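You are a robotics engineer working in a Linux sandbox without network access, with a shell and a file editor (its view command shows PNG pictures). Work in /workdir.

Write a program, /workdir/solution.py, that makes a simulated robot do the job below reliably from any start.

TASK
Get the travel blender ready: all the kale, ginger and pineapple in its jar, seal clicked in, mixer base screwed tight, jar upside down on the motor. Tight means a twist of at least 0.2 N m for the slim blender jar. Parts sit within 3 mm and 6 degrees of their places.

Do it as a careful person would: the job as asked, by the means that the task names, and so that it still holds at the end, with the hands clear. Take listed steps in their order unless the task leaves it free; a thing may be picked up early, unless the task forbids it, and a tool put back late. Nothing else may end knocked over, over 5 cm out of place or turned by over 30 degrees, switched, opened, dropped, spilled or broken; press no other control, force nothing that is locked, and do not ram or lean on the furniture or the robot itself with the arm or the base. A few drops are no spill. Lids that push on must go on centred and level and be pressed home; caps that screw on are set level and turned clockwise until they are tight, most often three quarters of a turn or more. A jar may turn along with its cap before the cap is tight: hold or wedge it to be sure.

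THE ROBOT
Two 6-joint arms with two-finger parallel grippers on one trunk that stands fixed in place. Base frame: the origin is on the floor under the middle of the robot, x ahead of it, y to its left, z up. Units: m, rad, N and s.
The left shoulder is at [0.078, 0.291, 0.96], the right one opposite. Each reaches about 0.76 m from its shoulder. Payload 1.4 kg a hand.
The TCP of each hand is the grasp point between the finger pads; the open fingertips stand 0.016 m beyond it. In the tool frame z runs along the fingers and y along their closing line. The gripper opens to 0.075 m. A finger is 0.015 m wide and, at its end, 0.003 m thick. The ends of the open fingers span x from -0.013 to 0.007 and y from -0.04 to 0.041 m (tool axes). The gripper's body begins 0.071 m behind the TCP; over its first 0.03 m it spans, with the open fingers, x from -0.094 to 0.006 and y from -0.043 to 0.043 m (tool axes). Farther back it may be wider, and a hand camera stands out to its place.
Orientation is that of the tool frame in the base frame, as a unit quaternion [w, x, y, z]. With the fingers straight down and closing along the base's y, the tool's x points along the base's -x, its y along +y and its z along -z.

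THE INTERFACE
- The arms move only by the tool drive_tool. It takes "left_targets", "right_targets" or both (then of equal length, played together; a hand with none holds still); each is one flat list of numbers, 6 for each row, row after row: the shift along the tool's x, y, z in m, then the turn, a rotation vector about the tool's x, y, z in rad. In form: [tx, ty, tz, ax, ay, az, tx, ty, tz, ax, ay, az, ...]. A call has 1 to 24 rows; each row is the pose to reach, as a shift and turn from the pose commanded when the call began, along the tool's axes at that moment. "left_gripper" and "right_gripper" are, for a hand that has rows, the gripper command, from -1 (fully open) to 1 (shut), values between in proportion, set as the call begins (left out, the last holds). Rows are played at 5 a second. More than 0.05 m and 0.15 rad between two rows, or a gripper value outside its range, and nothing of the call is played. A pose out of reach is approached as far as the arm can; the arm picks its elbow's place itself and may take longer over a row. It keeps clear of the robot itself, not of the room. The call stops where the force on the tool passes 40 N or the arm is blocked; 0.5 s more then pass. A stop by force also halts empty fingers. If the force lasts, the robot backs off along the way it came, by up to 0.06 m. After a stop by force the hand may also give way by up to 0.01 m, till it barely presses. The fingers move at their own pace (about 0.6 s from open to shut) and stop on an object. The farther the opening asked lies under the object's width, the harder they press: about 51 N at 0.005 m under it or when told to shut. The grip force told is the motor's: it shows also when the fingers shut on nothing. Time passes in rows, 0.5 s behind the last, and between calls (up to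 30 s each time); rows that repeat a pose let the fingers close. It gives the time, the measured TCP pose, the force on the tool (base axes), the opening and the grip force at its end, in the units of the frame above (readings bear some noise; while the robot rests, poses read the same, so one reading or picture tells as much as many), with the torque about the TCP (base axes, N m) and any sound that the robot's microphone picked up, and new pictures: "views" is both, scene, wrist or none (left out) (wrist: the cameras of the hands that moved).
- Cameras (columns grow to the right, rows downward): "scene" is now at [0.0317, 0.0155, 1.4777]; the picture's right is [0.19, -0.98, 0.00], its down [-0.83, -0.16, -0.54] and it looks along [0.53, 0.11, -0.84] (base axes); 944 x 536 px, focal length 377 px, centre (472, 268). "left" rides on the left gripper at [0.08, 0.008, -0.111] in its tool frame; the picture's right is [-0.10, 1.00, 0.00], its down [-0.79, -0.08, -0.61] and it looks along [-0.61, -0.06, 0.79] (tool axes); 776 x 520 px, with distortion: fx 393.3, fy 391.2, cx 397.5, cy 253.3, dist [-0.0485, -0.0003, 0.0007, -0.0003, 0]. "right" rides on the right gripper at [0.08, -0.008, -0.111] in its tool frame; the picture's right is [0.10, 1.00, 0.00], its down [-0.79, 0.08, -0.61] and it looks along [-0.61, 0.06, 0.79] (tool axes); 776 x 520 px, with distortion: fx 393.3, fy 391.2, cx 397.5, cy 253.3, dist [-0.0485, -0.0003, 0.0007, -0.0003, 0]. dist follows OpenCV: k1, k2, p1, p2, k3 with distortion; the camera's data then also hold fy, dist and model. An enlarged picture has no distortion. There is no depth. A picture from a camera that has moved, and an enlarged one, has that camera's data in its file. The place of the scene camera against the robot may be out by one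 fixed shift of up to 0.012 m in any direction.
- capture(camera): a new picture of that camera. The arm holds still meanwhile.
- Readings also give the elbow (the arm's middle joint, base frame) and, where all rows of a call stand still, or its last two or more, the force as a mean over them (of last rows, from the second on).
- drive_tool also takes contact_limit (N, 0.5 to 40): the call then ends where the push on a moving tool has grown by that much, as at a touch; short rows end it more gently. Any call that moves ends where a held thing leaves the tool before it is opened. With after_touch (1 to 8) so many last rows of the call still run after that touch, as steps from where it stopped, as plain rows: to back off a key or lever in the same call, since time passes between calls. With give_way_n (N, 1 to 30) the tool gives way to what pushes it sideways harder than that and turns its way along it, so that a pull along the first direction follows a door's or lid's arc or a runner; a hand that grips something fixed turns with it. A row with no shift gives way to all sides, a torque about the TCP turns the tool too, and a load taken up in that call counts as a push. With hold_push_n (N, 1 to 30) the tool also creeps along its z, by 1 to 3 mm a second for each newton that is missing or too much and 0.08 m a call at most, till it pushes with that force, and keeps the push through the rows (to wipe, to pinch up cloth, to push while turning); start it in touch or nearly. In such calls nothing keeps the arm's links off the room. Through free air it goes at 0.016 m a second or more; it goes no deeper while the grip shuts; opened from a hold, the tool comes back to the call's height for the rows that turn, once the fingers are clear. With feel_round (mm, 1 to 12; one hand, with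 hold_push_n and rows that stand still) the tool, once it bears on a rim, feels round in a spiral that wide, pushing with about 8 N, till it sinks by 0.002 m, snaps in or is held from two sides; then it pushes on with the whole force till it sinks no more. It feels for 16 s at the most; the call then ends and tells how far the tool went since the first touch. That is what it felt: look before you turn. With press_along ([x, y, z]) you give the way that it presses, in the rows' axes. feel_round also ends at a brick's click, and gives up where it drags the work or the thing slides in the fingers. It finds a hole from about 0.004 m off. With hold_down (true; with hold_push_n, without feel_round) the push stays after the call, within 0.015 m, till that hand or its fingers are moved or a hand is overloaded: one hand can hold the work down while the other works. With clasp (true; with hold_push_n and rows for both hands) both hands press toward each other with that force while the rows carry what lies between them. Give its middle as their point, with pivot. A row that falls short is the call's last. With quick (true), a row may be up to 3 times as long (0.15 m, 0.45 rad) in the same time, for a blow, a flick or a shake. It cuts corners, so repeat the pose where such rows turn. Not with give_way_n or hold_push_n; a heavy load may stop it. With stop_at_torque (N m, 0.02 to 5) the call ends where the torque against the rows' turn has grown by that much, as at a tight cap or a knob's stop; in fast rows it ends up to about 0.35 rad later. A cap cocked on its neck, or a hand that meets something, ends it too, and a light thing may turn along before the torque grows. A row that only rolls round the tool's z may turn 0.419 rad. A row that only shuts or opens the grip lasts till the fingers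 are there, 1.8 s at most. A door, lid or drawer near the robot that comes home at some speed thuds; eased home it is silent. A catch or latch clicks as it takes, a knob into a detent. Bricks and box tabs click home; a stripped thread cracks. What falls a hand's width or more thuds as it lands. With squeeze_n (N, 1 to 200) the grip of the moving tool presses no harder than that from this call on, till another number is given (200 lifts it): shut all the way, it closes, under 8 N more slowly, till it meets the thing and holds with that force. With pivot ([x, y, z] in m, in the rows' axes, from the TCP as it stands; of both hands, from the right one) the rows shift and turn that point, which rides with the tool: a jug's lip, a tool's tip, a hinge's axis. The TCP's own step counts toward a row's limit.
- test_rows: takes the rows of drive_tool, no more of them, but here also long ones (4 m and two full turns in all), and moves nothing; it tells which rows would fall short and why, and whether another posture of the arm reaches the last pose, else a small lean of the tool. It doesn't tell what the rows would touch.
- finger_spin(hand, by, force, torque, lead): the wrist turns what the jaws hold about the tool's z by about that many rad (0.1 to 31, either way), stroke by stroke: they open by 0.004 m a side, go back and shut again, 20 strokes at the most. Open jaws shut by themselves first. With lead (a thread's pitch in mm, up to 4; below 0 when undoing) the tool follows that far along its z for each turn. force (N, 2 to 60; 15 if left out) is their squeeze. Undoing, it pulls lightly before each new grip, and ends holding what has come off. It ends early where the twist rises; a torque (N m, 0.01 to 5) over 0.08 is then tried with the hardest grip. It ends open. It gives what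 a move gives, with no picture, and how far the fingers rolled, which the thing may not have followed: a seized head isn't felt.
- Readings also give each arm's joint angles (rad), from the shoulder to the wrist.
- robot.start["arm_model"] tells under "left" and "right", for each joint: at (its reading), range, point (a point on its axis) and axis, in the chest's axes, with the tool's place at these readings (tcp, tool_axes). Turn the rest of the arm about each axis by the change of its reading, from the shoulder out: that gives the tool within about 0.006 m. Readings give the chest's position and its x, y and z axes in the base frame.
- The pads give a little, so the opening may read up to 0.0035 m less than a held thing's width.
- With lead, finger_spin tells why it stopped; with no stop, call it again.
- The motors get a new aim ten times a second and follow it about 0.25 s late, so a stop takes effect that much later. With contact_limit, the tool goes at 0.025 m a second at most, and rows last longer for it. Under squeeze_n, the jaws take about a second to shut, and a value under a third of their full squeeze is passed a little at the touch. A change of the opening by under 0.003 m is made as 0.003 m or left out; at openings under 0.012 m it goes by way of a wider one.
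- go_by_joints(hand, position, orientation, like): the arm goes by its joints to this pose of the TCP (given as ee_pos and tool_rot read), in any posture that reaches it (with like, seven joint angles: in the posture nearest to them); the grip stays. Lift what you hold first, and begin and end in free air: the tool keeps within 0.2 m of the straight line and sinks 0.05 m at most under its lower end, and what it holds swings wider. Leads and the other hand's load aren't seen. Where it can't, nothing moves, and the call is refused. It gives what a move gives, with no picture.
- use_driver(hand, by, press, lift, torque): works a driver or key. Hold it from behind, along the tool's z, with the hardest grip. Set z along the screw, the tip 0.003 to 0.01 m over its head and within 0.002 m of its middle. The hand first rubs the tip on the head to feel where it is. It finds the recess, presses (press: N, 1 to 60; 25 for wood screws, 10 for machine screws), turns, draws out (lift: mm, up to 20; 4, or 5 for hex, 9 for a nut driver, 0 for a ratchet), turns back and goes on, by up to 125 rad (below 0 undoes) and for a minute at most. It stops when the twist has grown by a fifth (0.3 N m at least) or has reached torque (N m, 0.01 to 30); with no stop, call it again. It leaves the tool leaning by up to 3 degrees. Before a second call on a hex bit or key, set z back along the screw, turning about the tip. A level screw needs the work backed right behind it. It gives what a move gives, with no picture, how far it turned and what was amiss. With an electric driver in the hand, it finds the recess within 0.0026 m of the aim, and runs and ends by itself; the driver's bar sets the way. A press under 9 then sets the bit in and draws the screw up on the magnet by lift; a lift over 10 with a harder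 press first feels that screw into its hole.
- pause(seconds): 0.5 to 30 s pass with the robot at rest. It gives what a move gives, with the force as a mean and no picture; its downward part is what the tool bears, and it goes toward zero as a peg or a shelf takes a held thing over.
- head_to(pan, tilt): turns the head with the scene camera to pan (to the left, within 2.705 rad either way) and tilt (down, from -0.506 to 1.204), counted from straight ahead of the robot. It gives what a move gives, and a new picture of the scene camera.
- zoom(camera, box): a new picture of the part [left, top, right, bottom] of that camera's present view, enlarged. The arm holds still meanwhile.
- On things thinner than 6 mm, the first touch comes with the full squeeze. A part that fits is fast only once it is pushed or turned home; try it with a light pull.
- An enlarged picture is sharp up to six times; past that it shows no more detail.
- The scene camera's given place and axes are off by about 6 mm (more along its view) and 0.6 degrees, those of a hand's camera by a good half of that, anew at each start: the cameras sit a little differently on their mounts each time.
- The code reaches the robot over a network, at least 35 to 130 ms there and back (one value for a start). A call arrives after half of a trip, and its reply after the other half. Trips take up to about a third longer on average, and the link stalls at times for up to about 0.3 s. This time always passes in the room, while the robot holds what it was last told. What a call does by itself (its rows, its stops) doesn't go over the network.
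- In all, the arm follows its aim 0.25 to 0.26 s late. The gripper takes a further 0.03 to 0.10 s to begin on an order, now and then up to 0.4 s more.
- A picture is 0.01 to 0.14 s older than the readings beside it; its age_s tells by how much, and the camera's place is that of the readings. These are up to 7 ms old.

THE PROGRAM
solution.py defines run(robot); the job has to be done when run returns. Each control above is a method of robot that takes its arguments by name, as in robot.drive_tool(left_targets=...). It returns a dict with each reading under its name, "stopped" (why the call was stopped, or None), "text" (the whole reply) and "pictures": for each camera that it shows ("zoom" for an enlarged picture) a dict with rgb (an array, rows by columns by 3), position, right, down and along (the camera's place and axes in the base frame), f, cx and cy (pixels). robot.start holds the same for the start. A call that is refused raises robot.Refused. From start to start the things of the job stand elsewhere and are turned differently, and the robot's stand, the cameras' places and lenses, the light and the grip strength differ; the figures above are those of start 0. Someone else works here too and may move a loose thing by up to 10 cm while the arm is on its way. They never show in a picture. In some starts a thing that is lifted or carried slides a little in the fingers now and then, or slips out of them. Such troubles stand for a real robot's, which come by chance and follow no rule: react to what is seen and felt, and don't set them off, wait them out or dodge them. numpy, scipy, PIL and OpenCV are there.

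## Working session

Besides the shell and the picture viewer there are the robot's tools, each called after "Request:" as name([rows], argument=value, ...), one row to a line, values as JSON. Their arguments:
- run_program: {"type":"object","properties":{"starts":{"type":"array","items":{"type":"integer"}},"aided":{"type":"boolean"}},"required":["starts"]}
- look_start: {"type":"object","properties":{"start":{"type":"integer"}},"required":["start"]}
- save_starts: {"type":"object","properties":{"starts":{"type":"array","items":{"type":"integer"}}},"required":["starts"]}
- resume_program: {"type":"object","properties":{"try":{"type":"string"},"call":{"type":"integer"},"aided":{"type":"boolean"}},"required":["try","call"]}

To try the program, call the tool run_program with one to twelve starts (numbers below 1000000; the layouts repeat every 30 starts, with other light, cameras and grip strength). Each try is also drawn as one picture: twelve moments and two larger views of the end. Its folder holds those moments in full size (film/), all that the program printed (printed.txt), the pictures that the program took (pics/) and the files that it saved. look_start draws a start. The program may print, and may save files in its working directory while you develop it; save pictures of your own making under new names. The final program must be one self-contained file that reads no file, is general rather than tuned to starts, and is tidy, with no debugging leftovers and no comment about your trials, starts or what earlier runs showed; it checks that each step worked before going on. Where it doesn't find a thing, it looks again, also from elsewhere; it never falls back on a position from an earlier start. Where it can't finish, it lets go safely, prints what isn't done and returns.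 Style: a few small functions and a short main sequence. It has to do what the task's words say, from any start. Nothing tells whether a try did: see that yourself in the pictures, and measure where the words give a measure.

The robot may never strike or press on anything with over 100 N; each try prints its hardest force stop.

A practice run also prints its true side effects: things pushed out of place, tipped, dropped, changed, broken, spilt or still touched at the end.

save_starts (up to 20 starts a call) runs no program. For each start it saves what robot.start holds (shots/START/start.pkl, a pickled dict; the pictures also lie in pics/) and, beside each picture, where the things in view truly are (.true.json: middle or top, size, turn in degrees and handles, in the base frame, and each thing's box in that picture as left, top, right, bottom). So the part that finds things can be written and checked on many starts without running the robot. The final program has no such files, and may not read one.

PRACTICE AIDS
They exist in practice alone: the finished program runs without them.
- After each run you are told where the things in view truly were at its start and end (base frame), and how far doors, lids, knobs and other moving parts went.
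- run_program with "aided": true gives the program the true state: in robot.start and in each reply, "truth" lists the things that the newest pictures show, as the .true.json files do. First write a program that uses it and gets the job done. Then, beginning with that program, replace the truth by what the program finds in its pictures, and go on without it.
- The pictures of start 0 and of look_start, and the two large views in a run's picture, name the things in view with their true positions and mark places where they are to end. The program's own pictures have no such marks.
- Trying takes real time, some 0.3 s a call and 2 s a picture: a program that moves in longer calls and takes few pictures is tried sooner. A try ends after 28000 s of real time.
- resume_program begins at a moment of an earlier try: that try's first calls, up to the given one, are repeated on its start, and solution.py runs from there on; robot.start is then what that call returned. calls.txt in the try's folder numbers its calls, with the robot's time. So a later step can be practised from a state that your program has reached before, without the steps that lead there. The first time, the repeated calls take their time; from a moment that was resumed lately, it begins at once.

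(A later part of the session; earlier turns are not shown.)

```bash
cd /workdir/dev && cat p6_motion.py p7_looking.py
```

```text
# ---------------------------------------------------------------- moving without touching anything

# Spheres (x, y, z, radius) round a finger, from its pad outward, and round the hand and the links of the arm.
FINGER = np.array([[0.004, 0.002, 0.0105, 0.0025], [-0.004, 0.002, 0.0105, 0.0025], [-0.002, 0.003, 0.002, 0.007], [-0.001, 0.005, -0.013, 0.007],
                   [-0.013, 0.004, -0.013, 0.007], [-0.004, 0.008, -0.028, 0.01], [-0.022, 0.007, -0.028, 0.01], [-0.006, 0.014, -0.045, 0.013],
                   [-0.034, 0.012, -0.045, 0.013], [-0.006, 0.012, -0.063, 0.013], [-0.006, 0.032, -0.063, 0.013], [-0.035, 0.03, -0.063, 0.015],
                   [-0.056, 0.012, -0.061, 0.014], [-0.056, 0.03, -0.063, 0.014], [-0.078, 0.008, -0.065, 0.013], [-0.078, 0.028, -0.065, 0.013]])
PALM = np.array([[x, y, -0.082, 0.018] for x in (-0.01, -0.044, -0.078) for y in (-0.03, 0, 0.03)]
                + [[-0.078, 0, -0.1, 0.024], [-0.044, 0, -0.11, 0.037], [-0.044, 0, -0.14, 0.037], [0.01, 0, -0.121, 0.013],
                   [0.035, 0, -0.121, 0.013], [0.06, 0, -0.121, 0.013], [0.086, 0, -0.119, 0.021]])
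LINKS = (np.array([[0, 0, z, 0.05] for z in (0.22, 0.264)]),
         np.array([[0, 0, z, 0.048] for z in (0.06, 0.12, 0.18, 0.252)]),
         np.array([[0, 0, 0.035, 0.042], [0, 0, 0.074, 0.045], [-0.04, 0, 0.074, 0.045], [-0.075, 0, 0.074, 0.043]]))
TRUNK = [box(np.eye(4), (-0.3, -0.43, 0.76), (0.162, 0.43, 0.875))] + [box(shift(0.06, y), (-0.067, -0.067, 0.87), (0.067, 0.067, 1.045), 0.067) for y in (-0.3, 0.3)]
FOOD = {"kale": 3, "pineapple": 3, "ginger": 1}
REST_PARTS = ("plate", "rail")
SIZES = {"kale": (0.016, BITE), "ginger": (0.015, BITE), "pineapple": (0.016, BITE), "ring": (RING_R, RING_H),
         "plate": (0.052, PLATE), "rail": (RAIL_WIDTH / 2, REST),
         "base": (BASE_R, BASE_H), "jar": (JAR_R, JAR_H), "motor": (0.044, MOTOR_H), "blender": (JAR_R, BLENDER_H)}


class Thing:
    """Something to handle, with the pose of the middle of its foot: in the base frame or, while it is held, in the tool's."""

    def __init__(self, kind, T):
        self.kind, self.T, (self.radius, self.height) = kind, T, SIZES[kind]

    @property
    def at(self):
        return self.T[:3, 3]

    @property
    def middle(self):
        return apply(self.T, self.height / 2 * UP)

    @property
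    def upright(self):
        return self.T[2, 2] > 0.9

    @property
    def lies(self):
        return abs(self.T[2, 2]) < 0.9

    def box(self):
        half = (RAIL_LENGTH / 2 if self.kind == "rail" else self.radius, self.radius)
        return box(self.T, (*np.negative(half), 0), (*half, self.height), self.radius)

    def spheres(self):
        r = min(self.height / 2, 0.012)
        points = lathe(*[(max(self.radius - r, 0), z) for z in np.linspace(r, self.height - r, int(self.height / 0.03) + 1)])[::8]
        return np.c_[apply(self.T, points), np.full(len(points), r)]


def steps_along(hand, path, pace):
    """Postures along a path of postures, so close together that each can be a row."""
    steps = []
    for a, b in zip(path, path[1:]):
        moves = chain(hand, np.linspace(a, b, 9))[-1]
        size = 8 * (norm(offset(moves[1:], moves[:-1]).reshape(-1, 2, 3)) / [0.13, 0.04]).max()
        steps += list(np.linspace(a, b, int(max(size, abs(b - a).max() / 0.18) / pace) + 2)[1:])
    return steps


class Rig:
    """The robot, with its calibration and what it knows of the things round it."""

    def __init__(self, robot):
        self.robot, self.state = robot, dict(robot.start)
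        mounts = {hand: inv(chain(hand, self.q(hand))[-1]) @ camera_pose(robot.start["pictures"][hand]) for hand in SIDE}
        self.calibration = Calibration(None, mounts)
        self.room, self.head, self.lens, self.wood, self.heard = None, None, None, {}, ""
        self.things, self.remembered, self.doubted, self.upset, self.held = [], [], [], set(), dict.fromkeys(SIDE)
        self.expected = {"motor": 1, "jar": 1, "base": 1, "ring": 1, **FOOD}

    def do(self, control, **arguments):
        try:
            reply = getattr(self.robot, control)(**arguments)
        except self.robot.Refused as refusal:
            raise Failed(f"{control} was refused: {refusal}") from refusal
        self.state.update(reply)
        self.heard += str(reply.get("heard", ""))
        return reply

    def all(self, *kinds):
        return [thing for thing in self.things if thing.kind in kinds]

    def the(self, *kinds):
        return self.all(*kinds)[0]

    def q(self, hand):
        return np.delete(self.state[hand + "_joint angles"], 2)

    def tool(self, hand):
        return self.calibration.links(hand, self.q(hand))[-1]

    def carried(self, hand):
        """The held thing as it lies in the base frame."""
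        return Thing(self.held[hand].kind, self.tool(hand) @ self.held[hand].T)

    def opening(self, hand):
        return self.state[hand + "_opening"]

    def holds(self, hand):
        return self.held[hand] is not None and self.opening(hand) > GRIPS[self.held[hand].kind].width / 2

    def spheres(self, hand, q, opening=None, ignore=()):
        """The centres and radii of the spheres round an arm and its load at the postures q."""
        finger = FINGER + [0, (self.opening(hand) if opening is None else opening) / 2, 0, 0]
        load = [self.held[hand].spheres()] if self.held[hand] not in (None, *ignore) else []
        parts = [*LINKS, np.concatenate([PALM, finger, finger * [1, -1, 1, 1], *load])]
        centres = [apply(T, part[:, :3]) for T, part in zip(self.calibration.links(hand, q), parts)]
        return np.concatenate(centres, -2), np.concatenate(parts)[:, 3]

    def gaps(self, hand, q, opening=None, ignore=(), other=None):
        """How far each sphere keeps from everything, with the other arm where it is or at `other`; and the radii."""
        points, radii = self.spheres(hand, q, opening, ignore)
        boxes = [self.room.table, self.room.board, *TRUNK, *self.room.boxes] + [t.box() for t in self.things if t not in ignore]
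        others, sizes = self.spheres(OTHER[hand], self.q(OTHER[hand]) if other is None else other, None, ignore)
        squares = norm(points)[..., None] ** 2 + norm(others)[..., None, :] ** 2 - 2 * points @ np.swapaxes(others, -1, -2)
        return np.min([box_distance(points, *b) for b in boxes] + [(np.sqrt(abs(squares)) - sizes).min(-1)], 0) - radii, radii

    def clearance(self, hand, q):
        return self.gaps(hand, q)[0].min(-1)

    def ease(self, hand, poses):
        """How far the joints keep from their limits at all the poses in each column: 1 at best, below 0 out of reach."""
        return np.minimum(self.calibration.joints(hand, np.array(poses))[1].min(0) / 0.2, 1)

    def comfort(self, hand, poses, opening=None, ignore=(), other=PARK, limit=1.0):
        """Like `ease`, but also counts the room round the arm. Only some hundred of the likeliest columns are rated."""
        score = np.minimum(self.ease(hand, poses), limit)
        tried = np.argsort(-score - RANDOM.uniform(0, 0.5 * np.clip(score.max(), 0, 1), len(score)))[:250]
        rated, other = np.full(len(score), -99.0), np.broadcast_to(other, (len(score), 6))[tried]
        for stage in poses:
            gaps, radii = self.gaps(hand, self.calibration.joints(hand, stage[tried])[0], opening, ignore, other)
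            score[tried] = np.minimum(score[tried], (gaps / np.minimum(0.7 * radii, 0.02)).min(-1))
        rated[tried] = score[tried]
        return rated

    def route(self, hand, goal, margin=0.015):
        """A short path of postures to the goal that keeps the margin from everything or, failing that, somewhat less."""
        start = self.q(hand)
        needed = np.minimum(self.clearance(hand, np.array([start, goal])) - 0.003, margin)

        def is_free(a, b):
            q = np.linspace(a, b, int(abs(b - a).max() / 0.025) + 2)
            rising = [least + 0.04 * norm(q - end) for least, end in zip(needed, (start, goal))]
            return all(self.clearance(hand, q) > np.minimum(margin, np.minimum(*rising)))

        if is_free(start, goal):
            return [goal]
        swerve = RANDOM.normal(size=(400, 6)) * RANDOM.uniform(0.05, 0.6, (400, 1)) * [1, 1, 1, 0.2, 0.2, 0.2]
        swerve[:, 3] -= swerve[:, 1] + swerve[:, 2]
        stops = np.clip(start + RANDOM.uniform(-0.2, 1.2, (400, 1)).clip(0, 1) * (goal - start) + swerve, LOW, HIGH)
        stops = stops[self.clearance(hand, stops) > margin + 0.005]
        firsts, lasts = [], []
        for stop in sorted(stops, key=lambda q: norm(q - start) + norm(q - goal))[:120]:
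            first, last = is_free(start, stop), is_free(stop, goal)
            firsts, lasts = firsts + [stop] * first, lasts + [stop] * last
            pairs = [(stop, b) for b in lasts[-6:] if first] + [(a, stop) for a in firsts[-6:] if last]
            for a, b in sorted(pairs, key=lambda pair: norm(pair[0] - pair[1])):
                if is_free(a, b):
                    return [a, goal] if a is b else [a, b, goal]
        if margin < 0.008:
            raise Failed(f"there is no free way for the {hand} arm")
        return self.route(hand, goal, margin - 0.004)

    def rows(self, hand, poses, opening=None, **options):
        """One call of drive_tool, with the poses given in the tool's own frame."""
        options[hand + "_targets"] = np.c_[poses[:, :3, 3], rotvec(poses[:, :3, :3])].ravel().tolist()
        if opening is not None:
            options[hand + "_gripper"] = float(np.clip(1 - 2 * opening / FULL_OPENING, -1, 1))
        reply = self.do("drive_tool", **options)
        if "left the tool" in str(reply["stopped"]):
            if self.held[hand]:
                self.held[hand] = None
                raise Failed(f"the {hand} hand lost its hold")
            reply["stopped"] = None
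        return reply

    def follow(self, hand, path, pace=1.0, **options):
        """Drives through the postures; fails where the arm is stopped."""
        while len(path):
            steps = steps_along(hand, [self.q(hand), *path], pace)
            reply = self.rows(hand, inv(chain(hand, self.q(hand))[-1]) @ chain(hand, np.array(steps[:24]))[-1], **options)
            if reply["stopped"]:
                raise Failed(f"the {hand} arm was stopped: {reply['stopped']}")
            path, pace = steps[24:], 1.1

    def travel(self, hand, goal, opening=None):
        """Moves on a free path to a posture or a pose of the tool."""
        if opening is not None and abs(opening - self.opening(hand)) > 0.003:
            self.grip(hand, opening)
        self.follow(hand, self.route(hand, goal if goal.ndim == 1 else self.calibration.joints(hand, goal)[0]))

    def line(self, hand, A, B):
        """The postures on the straight way from A to B."""
        q, margin = self.calibration.joints(hand, between(A, B, int((norm(offset(B, A).reshape(2, 3)) / [0.1, 0.02]).max()) + 1))
        if margin.min() < -0.03:
            raise Failed(f"the {hand} arm cannot reach")
        return q

    def move(self, hand, T, pace=1.0, within=None, **options):
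        """Moves the tool straight to T and, if asked, corrects until it is within so many metres of it (in all, or along x, y and z)."""
        self.follow(hand, self.line(hand, self.tool(hand), T), pace, **options)
        for share in (1, 0.7, 0.6, 0.5, 0.5) if within else ():
            miss = offset(T, self.tool(hand))
            if norm(miss / np.r_[[10 * np.max(within)] * 3, np.broadcast_to(within, 3)]) > 1:
                self.follow(hand, self.line(hand, self.tool(hand), nudge(self.tool(hand), share * miss)))

    def press(self, hand, force):
        """Lowers the tool till it bears down with that force and sinks no more."""
        for _ in range(5):
            before = self.tool(hand)
            self.rows(hand, np.tile(np.eye(4), (12, 1, 1)), hold_push_n=force, press_along=(-before[2, :3]).tolist())
            if before[2, 3] - self.tool(hand)[2, 3] < 0.005:
                break

    def grip(self, hand, opening, force=200):
        self.rows(hand, np.eye(4)[None], opening, squeeze_n=force)
        return self.opening(hand)
# ---------------------------------------------------------------- looking

# The scores at which a thing counts as found anywhere, and as seen again at its place.
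SURE = {"kale": 0.68, "ginger": 0.55, "pineapple": 0.68, "ring": 0.45, "base": 0.35, "jar": 0.23, "blender": 0.3, "motor": 0.5}
LIKELY = {"kale": 0.54, "ginger": 0.44, "pineapple": 0.54, "ring": 0.36, "base": 0.17, "jar": 0.16, "blender": 0.17, "motor": 0.2}
OUTLOOKS = np.array([[0.04, 0.1, 1.72, 1.32, 0.96, 0.04], [0.39, 0.09, 1.53, 1.22, 1.44, -0.93], [0.51, -0.42, 2.21, 0.79, 1.71, -0.6],
                     [0.83, -0.07, 2.25, 0.39, 2.07, -1.36], [1.1, 0.75, 1.19, 1.28, 2.3, -1.55], [0.88, 0.39, 1.19, 1.3, 1.74, 1.52],
                     [0.27, 0.44, 1.49, 1.06, 1.15, 1.03], [0.27, -0.24, 2.38, 0.39, 0.98, 1.68]])


def overview(rig):
    """A sharp picture of the whole table from the head."""
    wide = rig.lens = rig.do("capture", camera="scene")["pictures"]["scene"]
    size = 0.9 * wide["f"] * np.divide(wide["rgb"].shape[1::-1], wide["rgb"].shape[1])
    corners = [np.array([wide["cx"] - 0.75 * wide["f"], wide["cy"]]) + (size - 4) * (i, j) for i in (0, 1) for j in (-1, 0)]
    tiles = [rig.do("zoom", camera="scene", box=np.int32([*c, *(c + size)]).tolist())["pictures"]["zoom"] for c in corners]
    return View(stitch([wide] + tiles), rig.calibration.head())


def close_up(rig, thing):
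    """An enlarged picture of a thing from the head."""
    x, y, z = apply(inv(rig.head.T), thing.middle)
    lens = rig.lens
    size = np.array(lens["rgb"].shape[1::-1])
    half = size / size[1] * lens["f"] * 0.14 / z
    middle = np.clip(lens["f"] * np.array([x, y]) / z + (lens["cx"], lens["cy"]), half, size - half)
    picture = rig.do("zoom", camera="scene", box=np.int32([*(middle - half), *(middle + half)]).tolist())["pictures"]["zoom"]
    return View(picture, rig.head.T, rig.head.wood)


def look(rig, hand):
    """A picture of the hand's camera, placed by the table's grain where enough of that shows."""
    picture, q = rig.do("capture", camera=hand)["pictures"][hand], rig.q(hand)
    view = View(picture, rig.calibration.camera(hand, q), rig.wood[hand])
    match = rig.calibration.add(hand, q, view, rig.head, rig.room)
    if match:
        view.T, rig.wood[hand] = rig.calibration.matched_camera(hand, *match), view.wood
    return view


def calibrate(rig):
    """Parks the arms, maps the table with the head camera and has both hands look at it from many sides."""
    for hand in SIDE:
        rig.follow(hand, [PARK], opening=FULL_OPENING)
    rig.calibration.nominal_head = camera_pose(rig.do("head_to", pan=0.0, tilt=1.0)["pictures"]["scene"])
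    rig.head = overview(rig)
    rig.room, rig.wood = Room(rig.head), dict.fromkeys(SIDE, rig.head.wood)
    for hand in SIDE:
        views = []
        for q in OUTLOOKS[rig.clearance(hand, OUTLOOKS) > 0.03]:
            rig.travel(hand, q)
            views.append(look(rig, hand))
        if len(rig.calibration.matches[hand]) < 4:
            raise Failed(f"the {hand} camera could not be matched to the table")
        rig.calibration.fingertips[hand] = find_fingertips(views, rig.calibration.mounts[hand])
        rig.travel(hand, PARK)
    rig.calibration.adjust()
    rig.calibration.fix_head()
    rig.head.T = rig.calibration.head()
    rig.room = Room(rig.head)


def park(rig, *hands):
    for hand in sorted(hands or SIDE, key=lambda hand: -rig.tool(hand)[2, 3]):
        if abs(rig.q(hand) - PARK).max() > 0.1:
            rig.travel(hand, PARK)


def in_sight(rig, eyes, spots):
    """Whether no tall thing stands between each spot and the eye."""
    rays = spots + 0.012 * UP + np.linspace(0, 0.24, 17)[:, None, None] * unit(eyes - spots)
    return np.all([rays[0, :, 2] > 0] + [box_distance(rays, *t.box()).min(0) > 0.008 for t in rig.things if t.height > 0.03], 0)


def visible(rig, view, thing):
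    """How much of a thing shows in a picture that was just taken."""
    points, eye = thing.spheres()[:, :3], view.T[:3, 3]
    rays = np.linspace(points, eye + 0.04 * unit(points - eye), 80)
    gaps = [box_distance(rays, *t.box()) for t in rig.things if t is not thing and t.height > 0.02]
    for centres, radii in (rig.spheres(hand, rig.q(hand)) for hand in SIDE):
        gaps.append((norm(rays[:, :, None] - centres) - radii).min(-1))
    framed = abs(view.project(points) / view.rgb.shape[1::-1] - 0.5).max(1) < 0.46
    return np.mean(framed & (np.min(gaps, (0, 1)) > 0))


def in_view(rig, view, thing):
    return visible(rig, view, thing) > 0.85


def viewpoints(rig):
    """Yields a picture from the head, then pictures from the hands: first those that show the most of what was hidden."""
    park(rig)
    rig.head = overview(rig)
    yield rig.head
    spots = rig.room.spots(0.012)
    spots = spots[~in_sight(rig, rig.head.T[:3, 3], spots)]
    shown = {}
    for hand in SIDE:
        for q in OUTLOOKS[rig.clearance(hand, OUTLOOKS) > 0.03]:
            T = rig.calibration.camera(hand, q)
            x, y, z = apply(inv(T), spots).T
            shown[hand, tuple(q)] = (abs(x) < 0.85 * z) & (abs(y + 0.33 * z) < 0.25 * z) & in_sight(rig, T[:3, 3], spots)
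    while shown:
        hand, q = max(shown, key=lambda key: shown[key].sum())
        seen = shown.pop((hand, q))
        shown = {key: mask & ~seen for key, mask in shown.items()}
        rig.travel(hand, np.array(q))
        view = look(rig, hand)
        rig.travel(hand, PARK)
        yield view


def measure(rig, views, thing):
    """Whether the views show a resting thing near its supposed place, and its pose by them."""
    shape, share = SHAPES[thing.kind], 1
    if thing.kind == "jar":
        shape, share = JAR_FROM_CLOSE_BY, np.clip(np.mean([visible(rig, view, thing) for view in views]), 0.4, 1)
    score, T = fit(views, shape, thing.T, [0, 0, 0.15 * (thing.kind in FOOD or thing.lies), 0.003, 0.003, 0.002 * (thing.kind == "ring")])
    return score > share * LIKELY[thing.kind], shift(z=thing.at[2] - T[2, 3]) @ T


def shows_ring(view, base):
    """Whether the ring's colour shows in the mouth of the base."""
    mouth = lathe(*[(r, BASE_H) for r in np.linspace(0.004, BASE_R, 8)])
    return view.sample("orange", apply(base.T, mouth)[None]).mean() > 0.05


def shows_base(view, motor):
    """Whether the base's colour shows just over the collar of the motor."""
    band = lathe((BASE_R, MOTOR_H + 0.006), (BASE_R, MOTOR_H + 0.011))
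    print("band", view.sample("deep teal", apply(motor.T, band)[None]).mean())
    return view.sample("deep teal", apply(motor.T, band)[None]).mean() > 0.2


def is_vacant(rig, thing):
    """Whether no known thing stands in the thing's place. The pale ginger is easily mistaken for the shadow beside something."""
    return all(norm((other.middle - thing.middle)[:2]) - other.radius - thing.radius > (0.008 if thing.kind == "ginger" and other.height > 0.03 else -0.012)
               for other in rig.things + rig.doubted if other.kind not in REST_PARTS or thing.kind == "ginger")


def postures(rig, kind):
    """The ways in which a thing may rest, as ranges of turns and a pose. What was lost or is missed may have fallen over."""
    radius, height = SIZES[kind]
    yield (0, np.pi / 2) if kind in FOOD else None, np.eye(4)
    if kind in rig.upset & {"blender"}:
        yield None, upside_down(height)
    if kind in rig.upset & {"blender", "jar", "base"}:
        for yaw in np.arange(16) * np.pi / 8:
            yield (yaw, yaw + np.pi / 8), pose(rot([0, np.pi / 2, 0]), [-height / 2, 0, radius])


def candidates(rig, view, kind, count, spots):
    """Things of a kind that the view seems to show at the spots, the likeliest first. The clear jar is likeliest where it was left."""
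    found = []
    for thing in rig.remembered:
        if thing.kind == kind:
            score, T = fit([view], SHAPES[kind], thing.T, [0, 0, 0, 0.002, 0.002, 0])
            found.append((1.25 * score, Thing(kind, T)))
    for way in postures(rig, kind):
        for score, T in search(view, kind, spots, count, *way):
            thing = Thing(kind, T)
            doubt = 1.15 if thing.lies or kind in FOOD and view is not rig.head else 1
            found.append((score / doubt / (1.5 if kind == "jar" and not in_view(rig, view, thing) else 1), thing))
    return [thing for score, thing in sorted(found, key=lambda f: -f[0]) if score > SURE[kind]]


def place_rest(rig, view, ring):
    """Notes the plate and the rails under a ring that has not been touched yet, unless it lies on the table."""
    foot = rig.room.surface(ring.at)
    if "ring" not in rig.upset:
        rig.things = [thing for thing in rig.things if thing.kind not in REST_PARTS or norm(thing.at - foot) > 0.04]
        if ring.at[2] - foot[2] > REST / 2:
            T = max(shift(*foot) @ spin(np.arange(0, np.pi, 0.035)), key=lambda T: contrast(view, SHAPES["rest"], T, T[None])[0])
            rig.things += [Thing("plate", T)] + [Thing("rail", T @ shift(y=y)) for y in RAILS]


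def sight(rig, view, kind, count, spots):
    """Adds what the view shows of a kind at the spots to the known things, till there are so many."""
    if kind in FOOD:
        spots = spots[in_sight(rig, view.T[:3, 3], spots)]
    for thing in candidates(rig, view, kind, count + 2 * (kind in FOOD), spots + REST * UP * (kind == "ring")):
        if len(rig.all(kind)) < count and is_vacant(rig, thing):
            if view is rig.head or not in_view(rig, rig.head, thing) or kind == "ring" or measure(rig, [rig.head], thing)[0]:
                if kind == "base" and "snap" in rig.heard and not shows_ring(view, thing):
                    thing.T = thing.T @ upside_down(BASE_H)
                rig.things.append(thing)
                if kind == "ring":
                    place_rest(rig, view, thing)


def survey(rig):
    """Finds anew all that should be on the table."""
    rig.things, rig.remembered = rig.all(*REST_PARTS), rig.all("jar", "blender")
    for view in viewpoints(rig):
        for kind, count in rig.expected.items():
            if len(rig.all(kind)) < count:
                sight(rig, view, kind, count, rig.room.surface(rig.room.spots()))
        missing = [kind for kind, count in rig.expected.items() if len(rig.all(kind)) < count]
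        if not missing:
            return
    rig.doubted = []
    rig.upset.update(missing)
    raise Failed(f"the {missing[0]} was not found")


def check_neighbours(rig, views, thing):
    for other in rig.all("jar", "blender", "base", "motor", *FOOD):
        if other is not thing and norm(other.at - thing.at) < 0.2:
            scores = [contrast(view, SHAPES[other.kind], other.T, other.T[None], 0.003)[0] for view in views if in_view(rig, view, other)]
            if scores and max(scores) < 0.35 * SURE[other.kind]:
                raise Failed(f"the {other.kind} has been moved")


def confirm(rig, hand, thing):
    """Measures a resting thing again from close by and gives the correction; fails if it or a neighbour has been moved."""
    views, before = [look(rig, hand), close_up(rig, thing)], thing.middle
    check_neighbours(rig, views, thing)
    seen, T = measure(rig, views[:1 + (thing.height > 0.1)], thing)
    if not seen:
        rig.doubted += [thing] * (thing.kind in FOOD)
        raise Failed(f"the {thing.kind} is not where it was seen")
    thing.T = T
    return shift(*(thing.middle - before))


def check_hold(rig, hand, *helpers):
    """Looks how a held thing lies in the fingers, in which it may have slid or swung; gives how far it has."""
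    views = [look(rig, eye) for eye in (hand, *helpers)] + [close_up(rig, rig.carried(hand))]
    thing, tool = rig.carried(hand), rig.tool(hand)
    shape, play = SHAPES[thing.kind], 0.1 if thing.kind == "ring" else 0.02
    poses = [thing.T] + [fit(views, shape, thing.T, [play, 0.08 * k, play, 0.003 * k, 0.002, 0.003 * k], tool)[1] for k in (1, 3, 7)]
    scores = np.array([max(contrast(view, shape[:1], T, T[None], 0.001)[0] for view in views) for T in poses])
    print("hold", thing.kind, scores.round(2))
    T = poses[np.argmax(scores.clip(0.3) - [0, 0.04, 0.1, 0.15])]
    rig.held[hand].T = inv(tool) @ T
    return norm(apply(T - thing.T, [0 * UP, thing.height * UP])).max()
```

```bash
cd /workdir/dev && cat harness.py trial.py stub.py lg.sh; cat p5_calibration.py
```

```text
"""Development harness: logging, checkpoints."""
import sys,os,pickle,time
os.environ['OMP_NUM_THREADS']='1'; os.environ['OPENBLAS_NUM_THREADS']='1'
import lib
from lib import *
cv2.setNumThreads(1)
np.set_printoptions(precision=4,suppress=True,linewidth=200)
class Logged:
    def __init__(s,robot,n=0): s._r=robot; s.n=n; s.start=robot.start; s.Refused=robot.Refused; s.truth={}; s.verbose=False; s.seen={}
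    def __getattr__(s,name):
        f=getattr(s._r,name)
        def g(**k):
            r=f(**k); s.n+=1
            for t in r.get('truth',[]): s.truth[t['name']]=t
            if r.get('truth'):
                s.last_truth=r['truth']; s.seen.update({(t['name'],tuple(t['centre'])):t for t in r['truth']})
            if notes(r) or r.get('stopped'): print('  [%d]'%s.n,name,{a:b for a,b in k.items() if 'targets' not in a},'->',r.get('stopped'),notes(r))
            return r
        return g
def notes(r): return ' | '.join(l for l in r['text'].split('\n') if not l.startswith(('left_','right_','time:','chest','head pan','left joints allow','right joints allow','taken')) and 'of its own' not in l)[:400]
def checkpoint(rig,name,**extra):
    robot=rig.robot; maps=rig.head.maps,rig.head.channels; rig.robot=None; rig.head.maps={}; rig.head.channels=None; rig.state.pop('pictures',None)
    pickle.dump((rig,robot.n,extra),open(name+'.pkl','wb')); rig.robot=robot; rig.head.maps,rig.head.channels=maps
    print('CHECKPOINT',name,'call',robot.n)
def restore(robot,path):
    lib.Rig0=getattr(lib,'Rig0',lib.Rig); rig,n,extra=pickle.load(open(path,'rb')); h=rig.head
    rig.head=View(dict(rgb=h.rgb,f=h.f[0],cx=h.centre[0]+.5,cy=h.centre[1]+.5),h.T)
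    rig.heard=getattr(rig,'heard',''); rig.remembered=getattr(rig,'remembered',[]); rig.upset=getattr(rig,'upset',set())
    if not hasattr(rig,'expected'): rig.expected={'motor':1,'jar':1,'base':1,'ring':1,**FOOD}; rig.doubted=[]; rig.room=Room(rig.head)
    if robot: rig.robot=Logged(robot,n); rig.state.update(robot.start)
    return rig,extra
def headzoom(rig,P,r):
    w=rig.head; f0=rig.lens['f']; c=np.array([rig.lens['cx'],rig.lens['cy']])
    X=apply(inv(w.T),np.array(P,float)); u,v=X[:2]/X[2]*f0+c; s=max(f0*r/X[2],536/12)
    p=rig.do('zoom',camera='scene',box=[int(u-s*944/536),int(v-s),int(u+s*944/536),int(v+s)])['pictures']['zoom']
    return View(p,w.T,w.wood)
def spheres_on(rig,v,hands=SIDE):
    im=np.clip(v.rgb*1.6,0,255).astype(np.uint8)
    for h in hands:
        for p,r in zip(*rig.spheres(h,rig.q(h))):
            z=apply(inv(v.T),p)[2]
            if z>0.05: cv2.circle(im,tuple(np.int32(v.project(p).clip(-9999,9999))),int(r*v.f[0]/z),(255,0,255),1)
    return im
def put(name,im): cv2.imwrite(name+'.png',im[...,::-1])
def thing(rig,kind): return [t for t in rig.things if t.kind==kind][0]
def wristzoom(rig,hand,P,r):
    T=rig.calibration.camera(hand,rig.q(hand)); X=apply(inv(T),np.array(P,float)); u,v=X[:2]/X[2]*392+(397,253); s=max(392*r/X[2],44)
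    u=np.clip(u,s*1.5,776-s*1.5); v=np.clip(v,s,520-s)
    p=rig.do('zoom',camera=hand,box=[int(u-s*1.49),int(v-s),int(u+s*1.49),int(v+s)])['pictures']['zoom']
    N=chain(hand,rig.q(hand))[-1]@rig.calibration.mounts[hand]
    return View(p,T@inv(N)@camera_pose(p),rig.wood[hand])
SHOTS=[]
def shot(v,label='',gain=1.4,w=520):
    im=v if isinstance(v,np.ndarray) else v.rgb
    im=cv2.resize(np.clip(im*float(gain),0,255).astype(np.uint8),(w,int(w*im.shape[0]/im.shape[1])),interpolation=cv2.INTER_AREA); im=np.pad(im,((0,max(0,int(w*0.675)-im.shape[0])),(0,0),(0,0)))[:int(w*0.675)]
    cv2.putText(im,'%d %s'%(len(SHOTS),label),(4,16),0,0.55,(255,0,255),2); SHOTS.append(im)
    ims=SHOTS+[0*im]*(-len(SHOTS)%3)
    for k in range(0,len(ims),12): put('sheet%d'%(k//12),np.vstack([np.hstack(ims[i:i+3]) for i in range(k,min(k+12,len(ims)),3)]))
def tell(rig,*names):
    for n in names:
        for k,t in rig.robot.truth.items():
            if n in k: print('    truth',k,t['centre'],t['size'],'yaw',t['yaw'],'tilt',t['tilt'],t['foot_top_z'])
def status(rig,hand,label=''):
    s=rig.state; T=rig.tool(hand)
    print(label,'[%d] t=%.0f'%(rig.robot.n,s['time']),hand,T[:3,3].round(4),'open',s[hand+'_opening'],'ff',s[hand+'_finger_force'],'F',s[hand+'_force'],'M',s[hand+'_wrist_torque'])
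def heading_to(hand,p): return bearing(np.array(p)-[0.06,0.3*SIDE[hand],0])
def track(rig,hand,label=''):
    """true blender pose against the model"""
    rig.do('capture',camera='scene'); rig.do('capture',camera=hand); t=rig.robot.truth; a,j=np.array(t['small mixer base']['centre']),np.array(t['slim blender jar']['centre'])
    b=rig.held[hand]; B=rig.tool(hand)@b.T; ax=unit(j-a); R=rig.tool(hand)[:3,:3]
    print(label,'[%d] t=%.0f'%(rig.robot.n,rig.state['time']),'jar-model in blender frame',(B[:3,:3].T@(j-apply(B,[0,0,BLENDER_H-JAR_H/2]))*1000).round(1),'tool: jar',(apply(inv(rig.tool(hand)),j)*1000).round(1),'axis',(R.T@ax).round(3),'model',b.T[:3,2].round(3),'down',(-R[2]).round(2),'open',rig.opening(hand),rig.state[hand+'_finger_force'])
KEY={'kale':'kale','ginger':'nub','pineapple':'pineapple','ring':'seal','base':'mixer','jar':'jar','motor':'motor','blender':'jar'}
def true_things(rig):
    """all things from the newest scene + wrist pictures"""
    return rig.robot.last_truth
def compare(rig,truth):
    out=[]
    for t in rig.things:
        c=[np.array(u['centre']) for u in truth if KEY.get(t.kind,'?') in u['name']]
        if c: d=min(((t.at+t.height/2*UP-p) for p in c),key=norm); out.append((t.kind,d*1000))
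    m=np.median([d for _,d in out],0); print('offset',m.round(1),' '.join('%s(%.0f,%.0f)'%(k[:3],*(d-m)[:2]) for k,d in out))
"""runs lib with tracing; long log in log.txt, crops in sheet*.png, views in views.pkl"""
from harness import *
import harness,data,traceback,builtins,resource
LOG=[None]; RIG=[None]; DEPTH=[0]
def log(*a):
    if LOG[0] is None: LOG[0]=open('log.txt','w',buffering=1)
    r=RIG[0]; builtins.print('[%3d %3.0fs]'%(r.robot.n,r.state['time']) if r and r.robot else '',' '*DEPTH[0],*a,file=LOG[0])
harness.print=log
def both(*a): log(*a); builtins.print(*a)
lib.print=lambda *a:(both if str(a[0]).startswith(('Not done','Something')) else log)(*a)
def short(a):
    if isinstance(a,Thing): return '%s@%s'%(a.kind,a.at.round(3))
    if isinstance(a,str): return a
    if isinstance(a,np.ndarray) and a.shape==(4,4): return 'T%s z%s'%(a[:3,3].round(3),a[:3,2].round(2))
    return ''
def traced(name,after=None):
    f=getattr(lib,name)
    def g(*a,**k):
        log(name,*filter(None,map(short,a)),k or ''); DEPTH[0]+=1
        try: r=f(*a,**k)
        except Failed as e:
            if not hasattr(e,'told'): e.told=1; both('  !',name,'call',RIG[0].robot.n,e)
            raise
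        finally: DEPTH[0]-=1
        if after: after(r,*a)
        return r
    setattr(lib,name,g)
CROPS=[]; VIEWS=[]
def held_error(kind,T):
    return error(kind,T)+(' base '+error('base',T@upside_down(BLENDER_H)) if kind=='blender' else '')
def keep(label,v,kind,T,score=0,extra={}):
    rig=RIG[0]; im=data.crop(v,kind,T,200); cv2.putText(im,'%d %s %.2f'%(rig.robot.n,label,score),(3,14),0,0.45,(255,0,255),1); CROPS.append(im)
    ims=CROPS+[0*im]*(-len(CROPS)%8)
    for k in range(0,len(ims),40):
        if k+40>=len(CROPS): put('crops%d'%(k//40),np.vstack([np.hstack(ims[i:i+8]) for i in range(k,min(k+40,len(ims)),8)]))
    pickle.dump(dict(label=label,n=rig.robot.n,kind=kind,T=T,png=cv2.imencode('.png',v.rgb)[1],cam=v.T,f=v.f,centre=v.centre,dist=v.dist,wood=v.wood,truth=getattr(rig.robot,'last_truth',None),
                     tools={h:rig.tool(h) for h in SIDE},open={h:rig.opening(h) for h in SIDE},**extra),open('views.pkl','ab'))
FIT=lib.fit; HOLD=[]
def fit(views,shape,T,spread,*a,**k):
    s,T2=FIT(views,shape,T,spread,*a,**k); caller=sys._getframe(1)
    while caller.f_code.co_name.startswith(('<','measure')): caller=caller.f_back
    if caller.f_code.co_name=='check_hold': HOLD[:]=[views]; log('   fit %.2f'%s,(offset(inv(a[0])@T2,inv(a[0])@T)*[57,57,57,1000,1000,1000]).round(1))
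    elif caller.f_code.co_name!='search':
        kind=([k for k in SHAPES if SHAPES[k] is shape]+['jar'])[0]; log('fit',kind,'%.2f'%s,'moved',(offset(T2,T)*[57,57,57,1000,1000,1000]).round(1),error(kind,T2))
        for v in views: keep(caller.f_code.co_name[:7],v,kind,T2,s)
    return s,T2
def error(kind,T):
    rig=RIG[0]; c=[np.array(u['centre']) for u in (getattr(rig.robot,'last_truth',[]) if kind in FOOD else rig.robot.truth.values()) if KEY.get(kind,'?') in u['name']]
    return 'err %s'%((min(((apply(T,[0,0,SIZES['jar' if kind=='blender' else kind][1]/2])-p) for p in c),key=norm))*1000-getattr(rig,'off',0)).round(0) if c else ''
def peek(rig,hand,label):
    """development only: the held thing against the truth"""
    t=rig.held[hand]; p=rig.do('capture',camera=hand)['pictures'][hand]; v=View(p,rig.calibration.camera(hand,rig.q(hand)),rig.wood[hand]); T=rig.tool(hand)@t.T
    keep(label,v,t.kind,T); log('in hand',t.kind,error(t.kind,T),'open',rig.opening(hand),rig.state[hand+'_finger_force'])
def surveyed(r,rig):
    if rig.robot.seen and not hasattr(rig,'off'):
        truth=list(rig.robot.seen.values()); rig.off=np.median([min(((t.at+t.height/2*UP-np.array(u['centre'])) for u in truth if KEY[t.kind] in u['name']),key=norm) for t in rig.things if t.kind in KEY],0)*1000
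        checkpoint(rig,'cal',truth=truth)
    log('things',' '.join(short(t) for t in rig.things))
def instrument(peeks=True):
    lib.fit=fit
    ins=lib.insist
    def insist(c,what): log('plan',what,'%.2f'%c[0]); return ins(c,what)
    lib.insist=insist
    for n in NAMES:
        if hasattr(lib,n): traced(n,AFTER.get(n) if peeks or n=='survey' else None)
    for n in STEPS: traced(n,lambda r,rig,n=n:checkpoint(rig,n))
    def check_neighbours(rig,views,thing,f=lib.check_neighbours):
        log('near',' '.join('%s(%s)'%(o.kind[:3],','.join('%.2f'%(contrast(v,SHAPES[o.kind],o.T,o.T[None],0.003)[0]/SURE[o.kind]) if in_view(rig,v,o) else '-' for v in views)) for o in rig.all(*SURE) if o is not thing))
        return f(rig,views,thing)
    lib.check_neighbours=check_neighbours
    def check_hold(rig,hand,*a,f=lib.check_hold):
        T0=rig.held[hand].T; r=f(rig,hand,*a); t=rig.carried(hand); T0=rig.tool(hand)@T0
        log('  hold moved %.1f'%(r*1000),'before',held_error(t.kind,T0),'after',held_error(t.kind,t.T))
        for v in HOLD[0]: keep('hold',v,t.kind,t.T,extra=dict(T0=T0,hand=hand))
        return r
    lib.check_hold=check_hold
    lg=lib.let_go
    def let_go(rig,hand,*a):
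        if peeks and rig.held[hand] and rig.held[hand] not in rig.things: peek(rig,hand,'release')
        return lg(rig,hand,*a)
    lib.let_go=let_go
NAMES='examine_ring survey put_down free_hands grasp take leave set_down relocate hand_over bring_jar put_in bring_base lay_seal sweep_rim press_seal offer close_on look_for_strays seat fetch'.split()
STEPS='fill_jar fit_seal screw_base mount'.split()
AFTER=dict(survey=surveyed,take=lambda r,rig,hand,*a:peek(rig,hand,'taken'),hand_over=lambda r,rig,giver,*a:peek(rig,OTHER[giver],'handed'),
           sweep_rim=lambda r,rig,hand,base,*a:(keep('swept',lib.look(rig,hand),'base',base.T),tell(rig,'seal','mixer')),
           lay_seal=lambda r,rig:(keep('laid',lib.close_up(rig,rig.the('base')),'base',rig.the('base').T),tell(rig,'seal','mixer')))
def trial(robot,resume=None,steps=None,peeks=True):
    instrument(peeks); R=lib.Rig
    try:
        if resume:
            RIG[0]=rig=restore(robot,resume)[0]
            for s in steps: lib.attempt(rig,getattr(lib,s)) if isinstance(s,str) else s(rig)
        else:
            def make(robot): RIG[0]=R(robot); return RIG[0]
            lib.Rig=make; R.__qualname__='Rig0'; lib.Rig0=R; lib.run(Logged(robot))
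    except Exception as e:
        log(traceback.format_exc()); both('ENDED',repr(e),[f.name for f in traceback.extract_tb(e.__traceback__) if f.name not in('g','trial')])
    both('cpu %.0f rss %d MB'%(time.process_time(),resource.getrusage(0).ru_maxrss/1000))
import sys; sys.path.insert(0,'/workdir/dev')
from trial import *
def run(robot): trial(robot)
#!/bin/bash
# lg.sh run from to : log lines between two call numbers
awk -v a=$2 -v b=${3:-9999} '/^\[/{n=substr($0,2,index($0,"]")); split(n,p," "); c=p[1]+0; if(c>=a&&c<=b) print}' /workdir/runs/$1/log.txt | grep -v "${4:- near }" | sed 's/the commanded pose is now the measured one//g; s/  */ /g; s/stopped in row [0-9]* ([a-z]* hand): [a-z ]*; *$//' | cut -c1-${W:-170}
# ---------------------------------------------------------------- calibration by the grain of the table

SLACK = np.repeat([0.003, 0.0007], 3)
HEAD_SPREAD = np.repeat([0.008, 0.006], 3)
ARM_SPREAD = np.r_[0.008, 0.01, 0.01, 0.05, 0.05, 0.05, np.repeat([0.004, 0.0025, 0.004], 3), 0.01, 0.003, 0.003]
TIP_CORNERS = np.array([[0.005, -0.0396, 0.016], [0.005, 0.0396, 0.016]])


def patterns(views, poses, ground, bare, scales):
    """The grain on the ground as each view shows it, and where both see bare wood."""
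    for view, T in zip(views, poses):
        bare = bare & (view.sample("wood", ground, T) > 0.99)
    return *(grain(view.sample("light", ground, T), bare, *scales) for view, T in zip(views, poses)), bare


def align_roughly(view, head, guesses, ground, bare):
    """The guess of the camera's pose that suits the head camera's map best, shifted along the table to fit."""
    ground, bare, margin = ground[::2, ::2], bare[::2, ::2], 14
    mapped = np.pad(patterns([head], [head.T], ground, bare, (1, 4))[0], margin)
    found = []
    for T in guesses:
        seen, mask = patterns([view], [T], ground, bare, (1, 4))
        scores = cv2.matchTemplate(mapped, seen, cv2.TM_CCORR) / np.sqrt(mask.sum() + 1)
        steps = np.subtract(np.unravel_index(scores.argmax(), scores.shape), margin)
        found.append((scores.max(), shift(*steps * 2 * MAP_STEP) @ T))
    return max(found, key=lambda f: f[0])[1]


def align(view, head, T, ground, bare):
    """The poses of both cameras at which their pictures of the grain agree, the weights of that finding, and its quality."""
    poses, stiffness = np.array([T, head.T]), np.diag(np.repeat([100, 300, 400, 600], 3))
    for scales in [(3, 9)] * 3 + [(2, 6)] * 3 + [(1.1, 4)] * 6:
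        a, b, mask = patterns([view, head], poses, ground, bare, scales)
        a, b = (p / np.sqrt(blur(p * p, 9) + 1e-3) for p in (a, b))
        likeness = blur(a * b, 9)
        used = grow(mask, -1) & (likeness > 0)
        gx, gy = (g[used] for g in np.gradient((a + b) / 2, MAP_STEP))
        columns = []
        for sign, pose_ in zip((1, -1), poses):
            ray = ground[used] - pose_[:3, 3]
            slope = sign * vector(gx, gy, -(gx * ray[:, 0] + gy * ray[:, 1]) / ray[:, 2])
            columns += [np.cross(ray, slope), slope]
        weight = (likeness / np.sqrt(1 + (a - b) ** 2))[used, None] / 4
        J, miss = np.hstack(columns) * weight, (a - b)[used] * weight[:, 0]
        poses = nudge(poses, 1.5 * np.linalg.solve(J.T @ J + stiffness ** 2, J.T @ miss).reshape(2, 6))
    weights = np.linalg.qr(np.r_[np.c_[J[:, :6], J], np.eye(18)[:6] / SLACK[:, None], np.zeros((12, 18))], mode="r")[6:, 6:]
    return poses, weights, np.sum(likeness[mask]) / (mask.sum() + 1500)


def find_fingertips(views, mount):
    """The rays to the open fingers' outermost corners, which are dark in all the pictures."""
    light, lens = np.percentile([view.map("light") for view in views], 70, 0), views[0]
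    tips = []
    for u, v in np.int32(lens.project(TIP_CORNERS, mount)):
        patch = cv2.resize(np.exp(light[v - 25:v + 25, u - 25:u + 25]), None, fx=4, fy=4)
        rows, columns = np.nonzero(largest(patch < np.percentile(patch, [3, 70]).mean()))
        end = rows < rows.min() + 12
        tips.append(np.array([columns[end].mean(), rows[end].mean() - 7]) / 4 + (u - 25.375, v - 25.375))
    return cv2.undistortPoints((np.array(tips)[:, None] - lens.centre) / lens.f, np.eye(3), lens.dist)[:, 0]


class Calibration:
    """The errors of the head camera's place and, for each arm, of its joints, its camera's mount and its stand."""

    def __init__(self, head, mounts):
        self.nominal_head, self.mounts, self.matches = head, mounts, {hand: [] for hand in SIDE}
        self.fingertips = {}
        self.spread = np.r_[HEAD_SPREAD, ARM_SPREAD, ARM_SPREAD]
        self.x = self.prior = 0 * self.spread
        self.covariance = np.diag(self.spread ** 2)

    def errors(self, hand, x=None):
        joint, mount, stand = np.reshape((self.x if x is None else x)[6:], (2, 3, 6))[int(hand == "right")]
        return joint, twist(mount), twist(stand, np.array([0.06, 0.3 * SIDE[hand], 0.96]))

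    def head(self, x=None):
        return nudge(self.nominal_head, (self.x if x is None else x)[:6])

    def links(self, hand, q, x=None):
        joint, _, stand = self.errors(hand, x)
        return [stand @ link for link in chain(hand, q + joint)]

    def camera(self, hand, q, x=None):
        return self.links(hand, q, x)[-1] @ self.mounts[hand] @ self.errors(hand, x)[1]

    def joints(self, hand, T):
        """The joint readings at which the tool is truly at T, and the least margin to a joint's limit."""
        joint, _, stand = self.errors(hand)
        q, stretch = joints(hand, inv(stand) @ T)
        q = q - joint
        return q, np.minimum(np.minimum(q - LOW, HIGH - q).min(-1), stretch)

    def misfit(self, x):
        misses = [(x - self.prior) / self.spread]
        for hand in SIDE:
            if self.matches[hand]:
                q, poses, weights = map(np.array, zip(*self.matches[hand]))
                miss = np.einsum("nij,nj->ni", weights, np.c_[offset(self.camera(hand, q, x), poses[:, 0]), offset(self.head(x), poses[:, 1])])
                misses.append((miss / (1 + np.sum(miss ** 2, 1, keepdims=True) / 25) ** 0.25).ravel())
        for hand, rays in self.fingertips.items():
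            tips = apply(inv(self.mounts[hand] @ self.errors(hand, x)[1]), TIP_CORNERS)
            misses.append((tips[:, :2] / tips[:, 2:] - rays).ravel() / 0.0018)
        return np.concatenate(misses)

    def add(self, hand, q, view, head, room):
        """Matches a picture of a hand camera to the head camera's map and, if it fits, learns from it."""
        near = room.bare & (view.sample("wood", room.ground) > 0) & (norm(room.ground - view.T[:3, 3]) < 0.5)
        if near.sum() < 2000:
            return
        window = tuple(slice(i.min(), i.max()) for i in np.nonzero(grow(near, 12)))
        ground, bare = room.ground[window], room.bare[window]
        draws = RANDOM.multivariate_normal(self.x, self.covariance, (40, 20, 8, 2)[min(len(self.matches[hand]), 3)])
        T = align_roughly(view, head, [view.T] + [self.camera(hand, q, x) for x in draws], ground, bare)
        poses, weights, quality = align(view, head, T, ground, bare)
        if quality > 0.3:
            self.matches[hand].append((q, poses, weights))
            self.adjust()
            return self.matches[hand][-1]

    def adjust(self):
        for _ in range(3):
            miss = self.misfit(self.x)
            J = np.transpose([self.misfit(self.x + step) - miss for step in 1e-6 * np.eye(len(self.x))]) / 1e-6
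            self.covariance = inv(J.T @ J)
            self.x = self.x - self.covariance @ J.T @ miss

    def fix_head(self):
        """From now on the head camera's pose stays, so that places once measured stay true."""
        self.prior[:6], self.spread[:6] = self.x[:6], 1e-6

    def matched_camera(self, hand, q, poses, weights):
        """The camera's pose with what one match tells beyond the model."""
        T = self.camera(hand, q)
        miss = weights @ np.r_[offset(T, poses[0]), offset(self.head(), poses[1])]
        return nudge(T, -SLACK ** 2 * (weights[:, :6].T @ miss))
```

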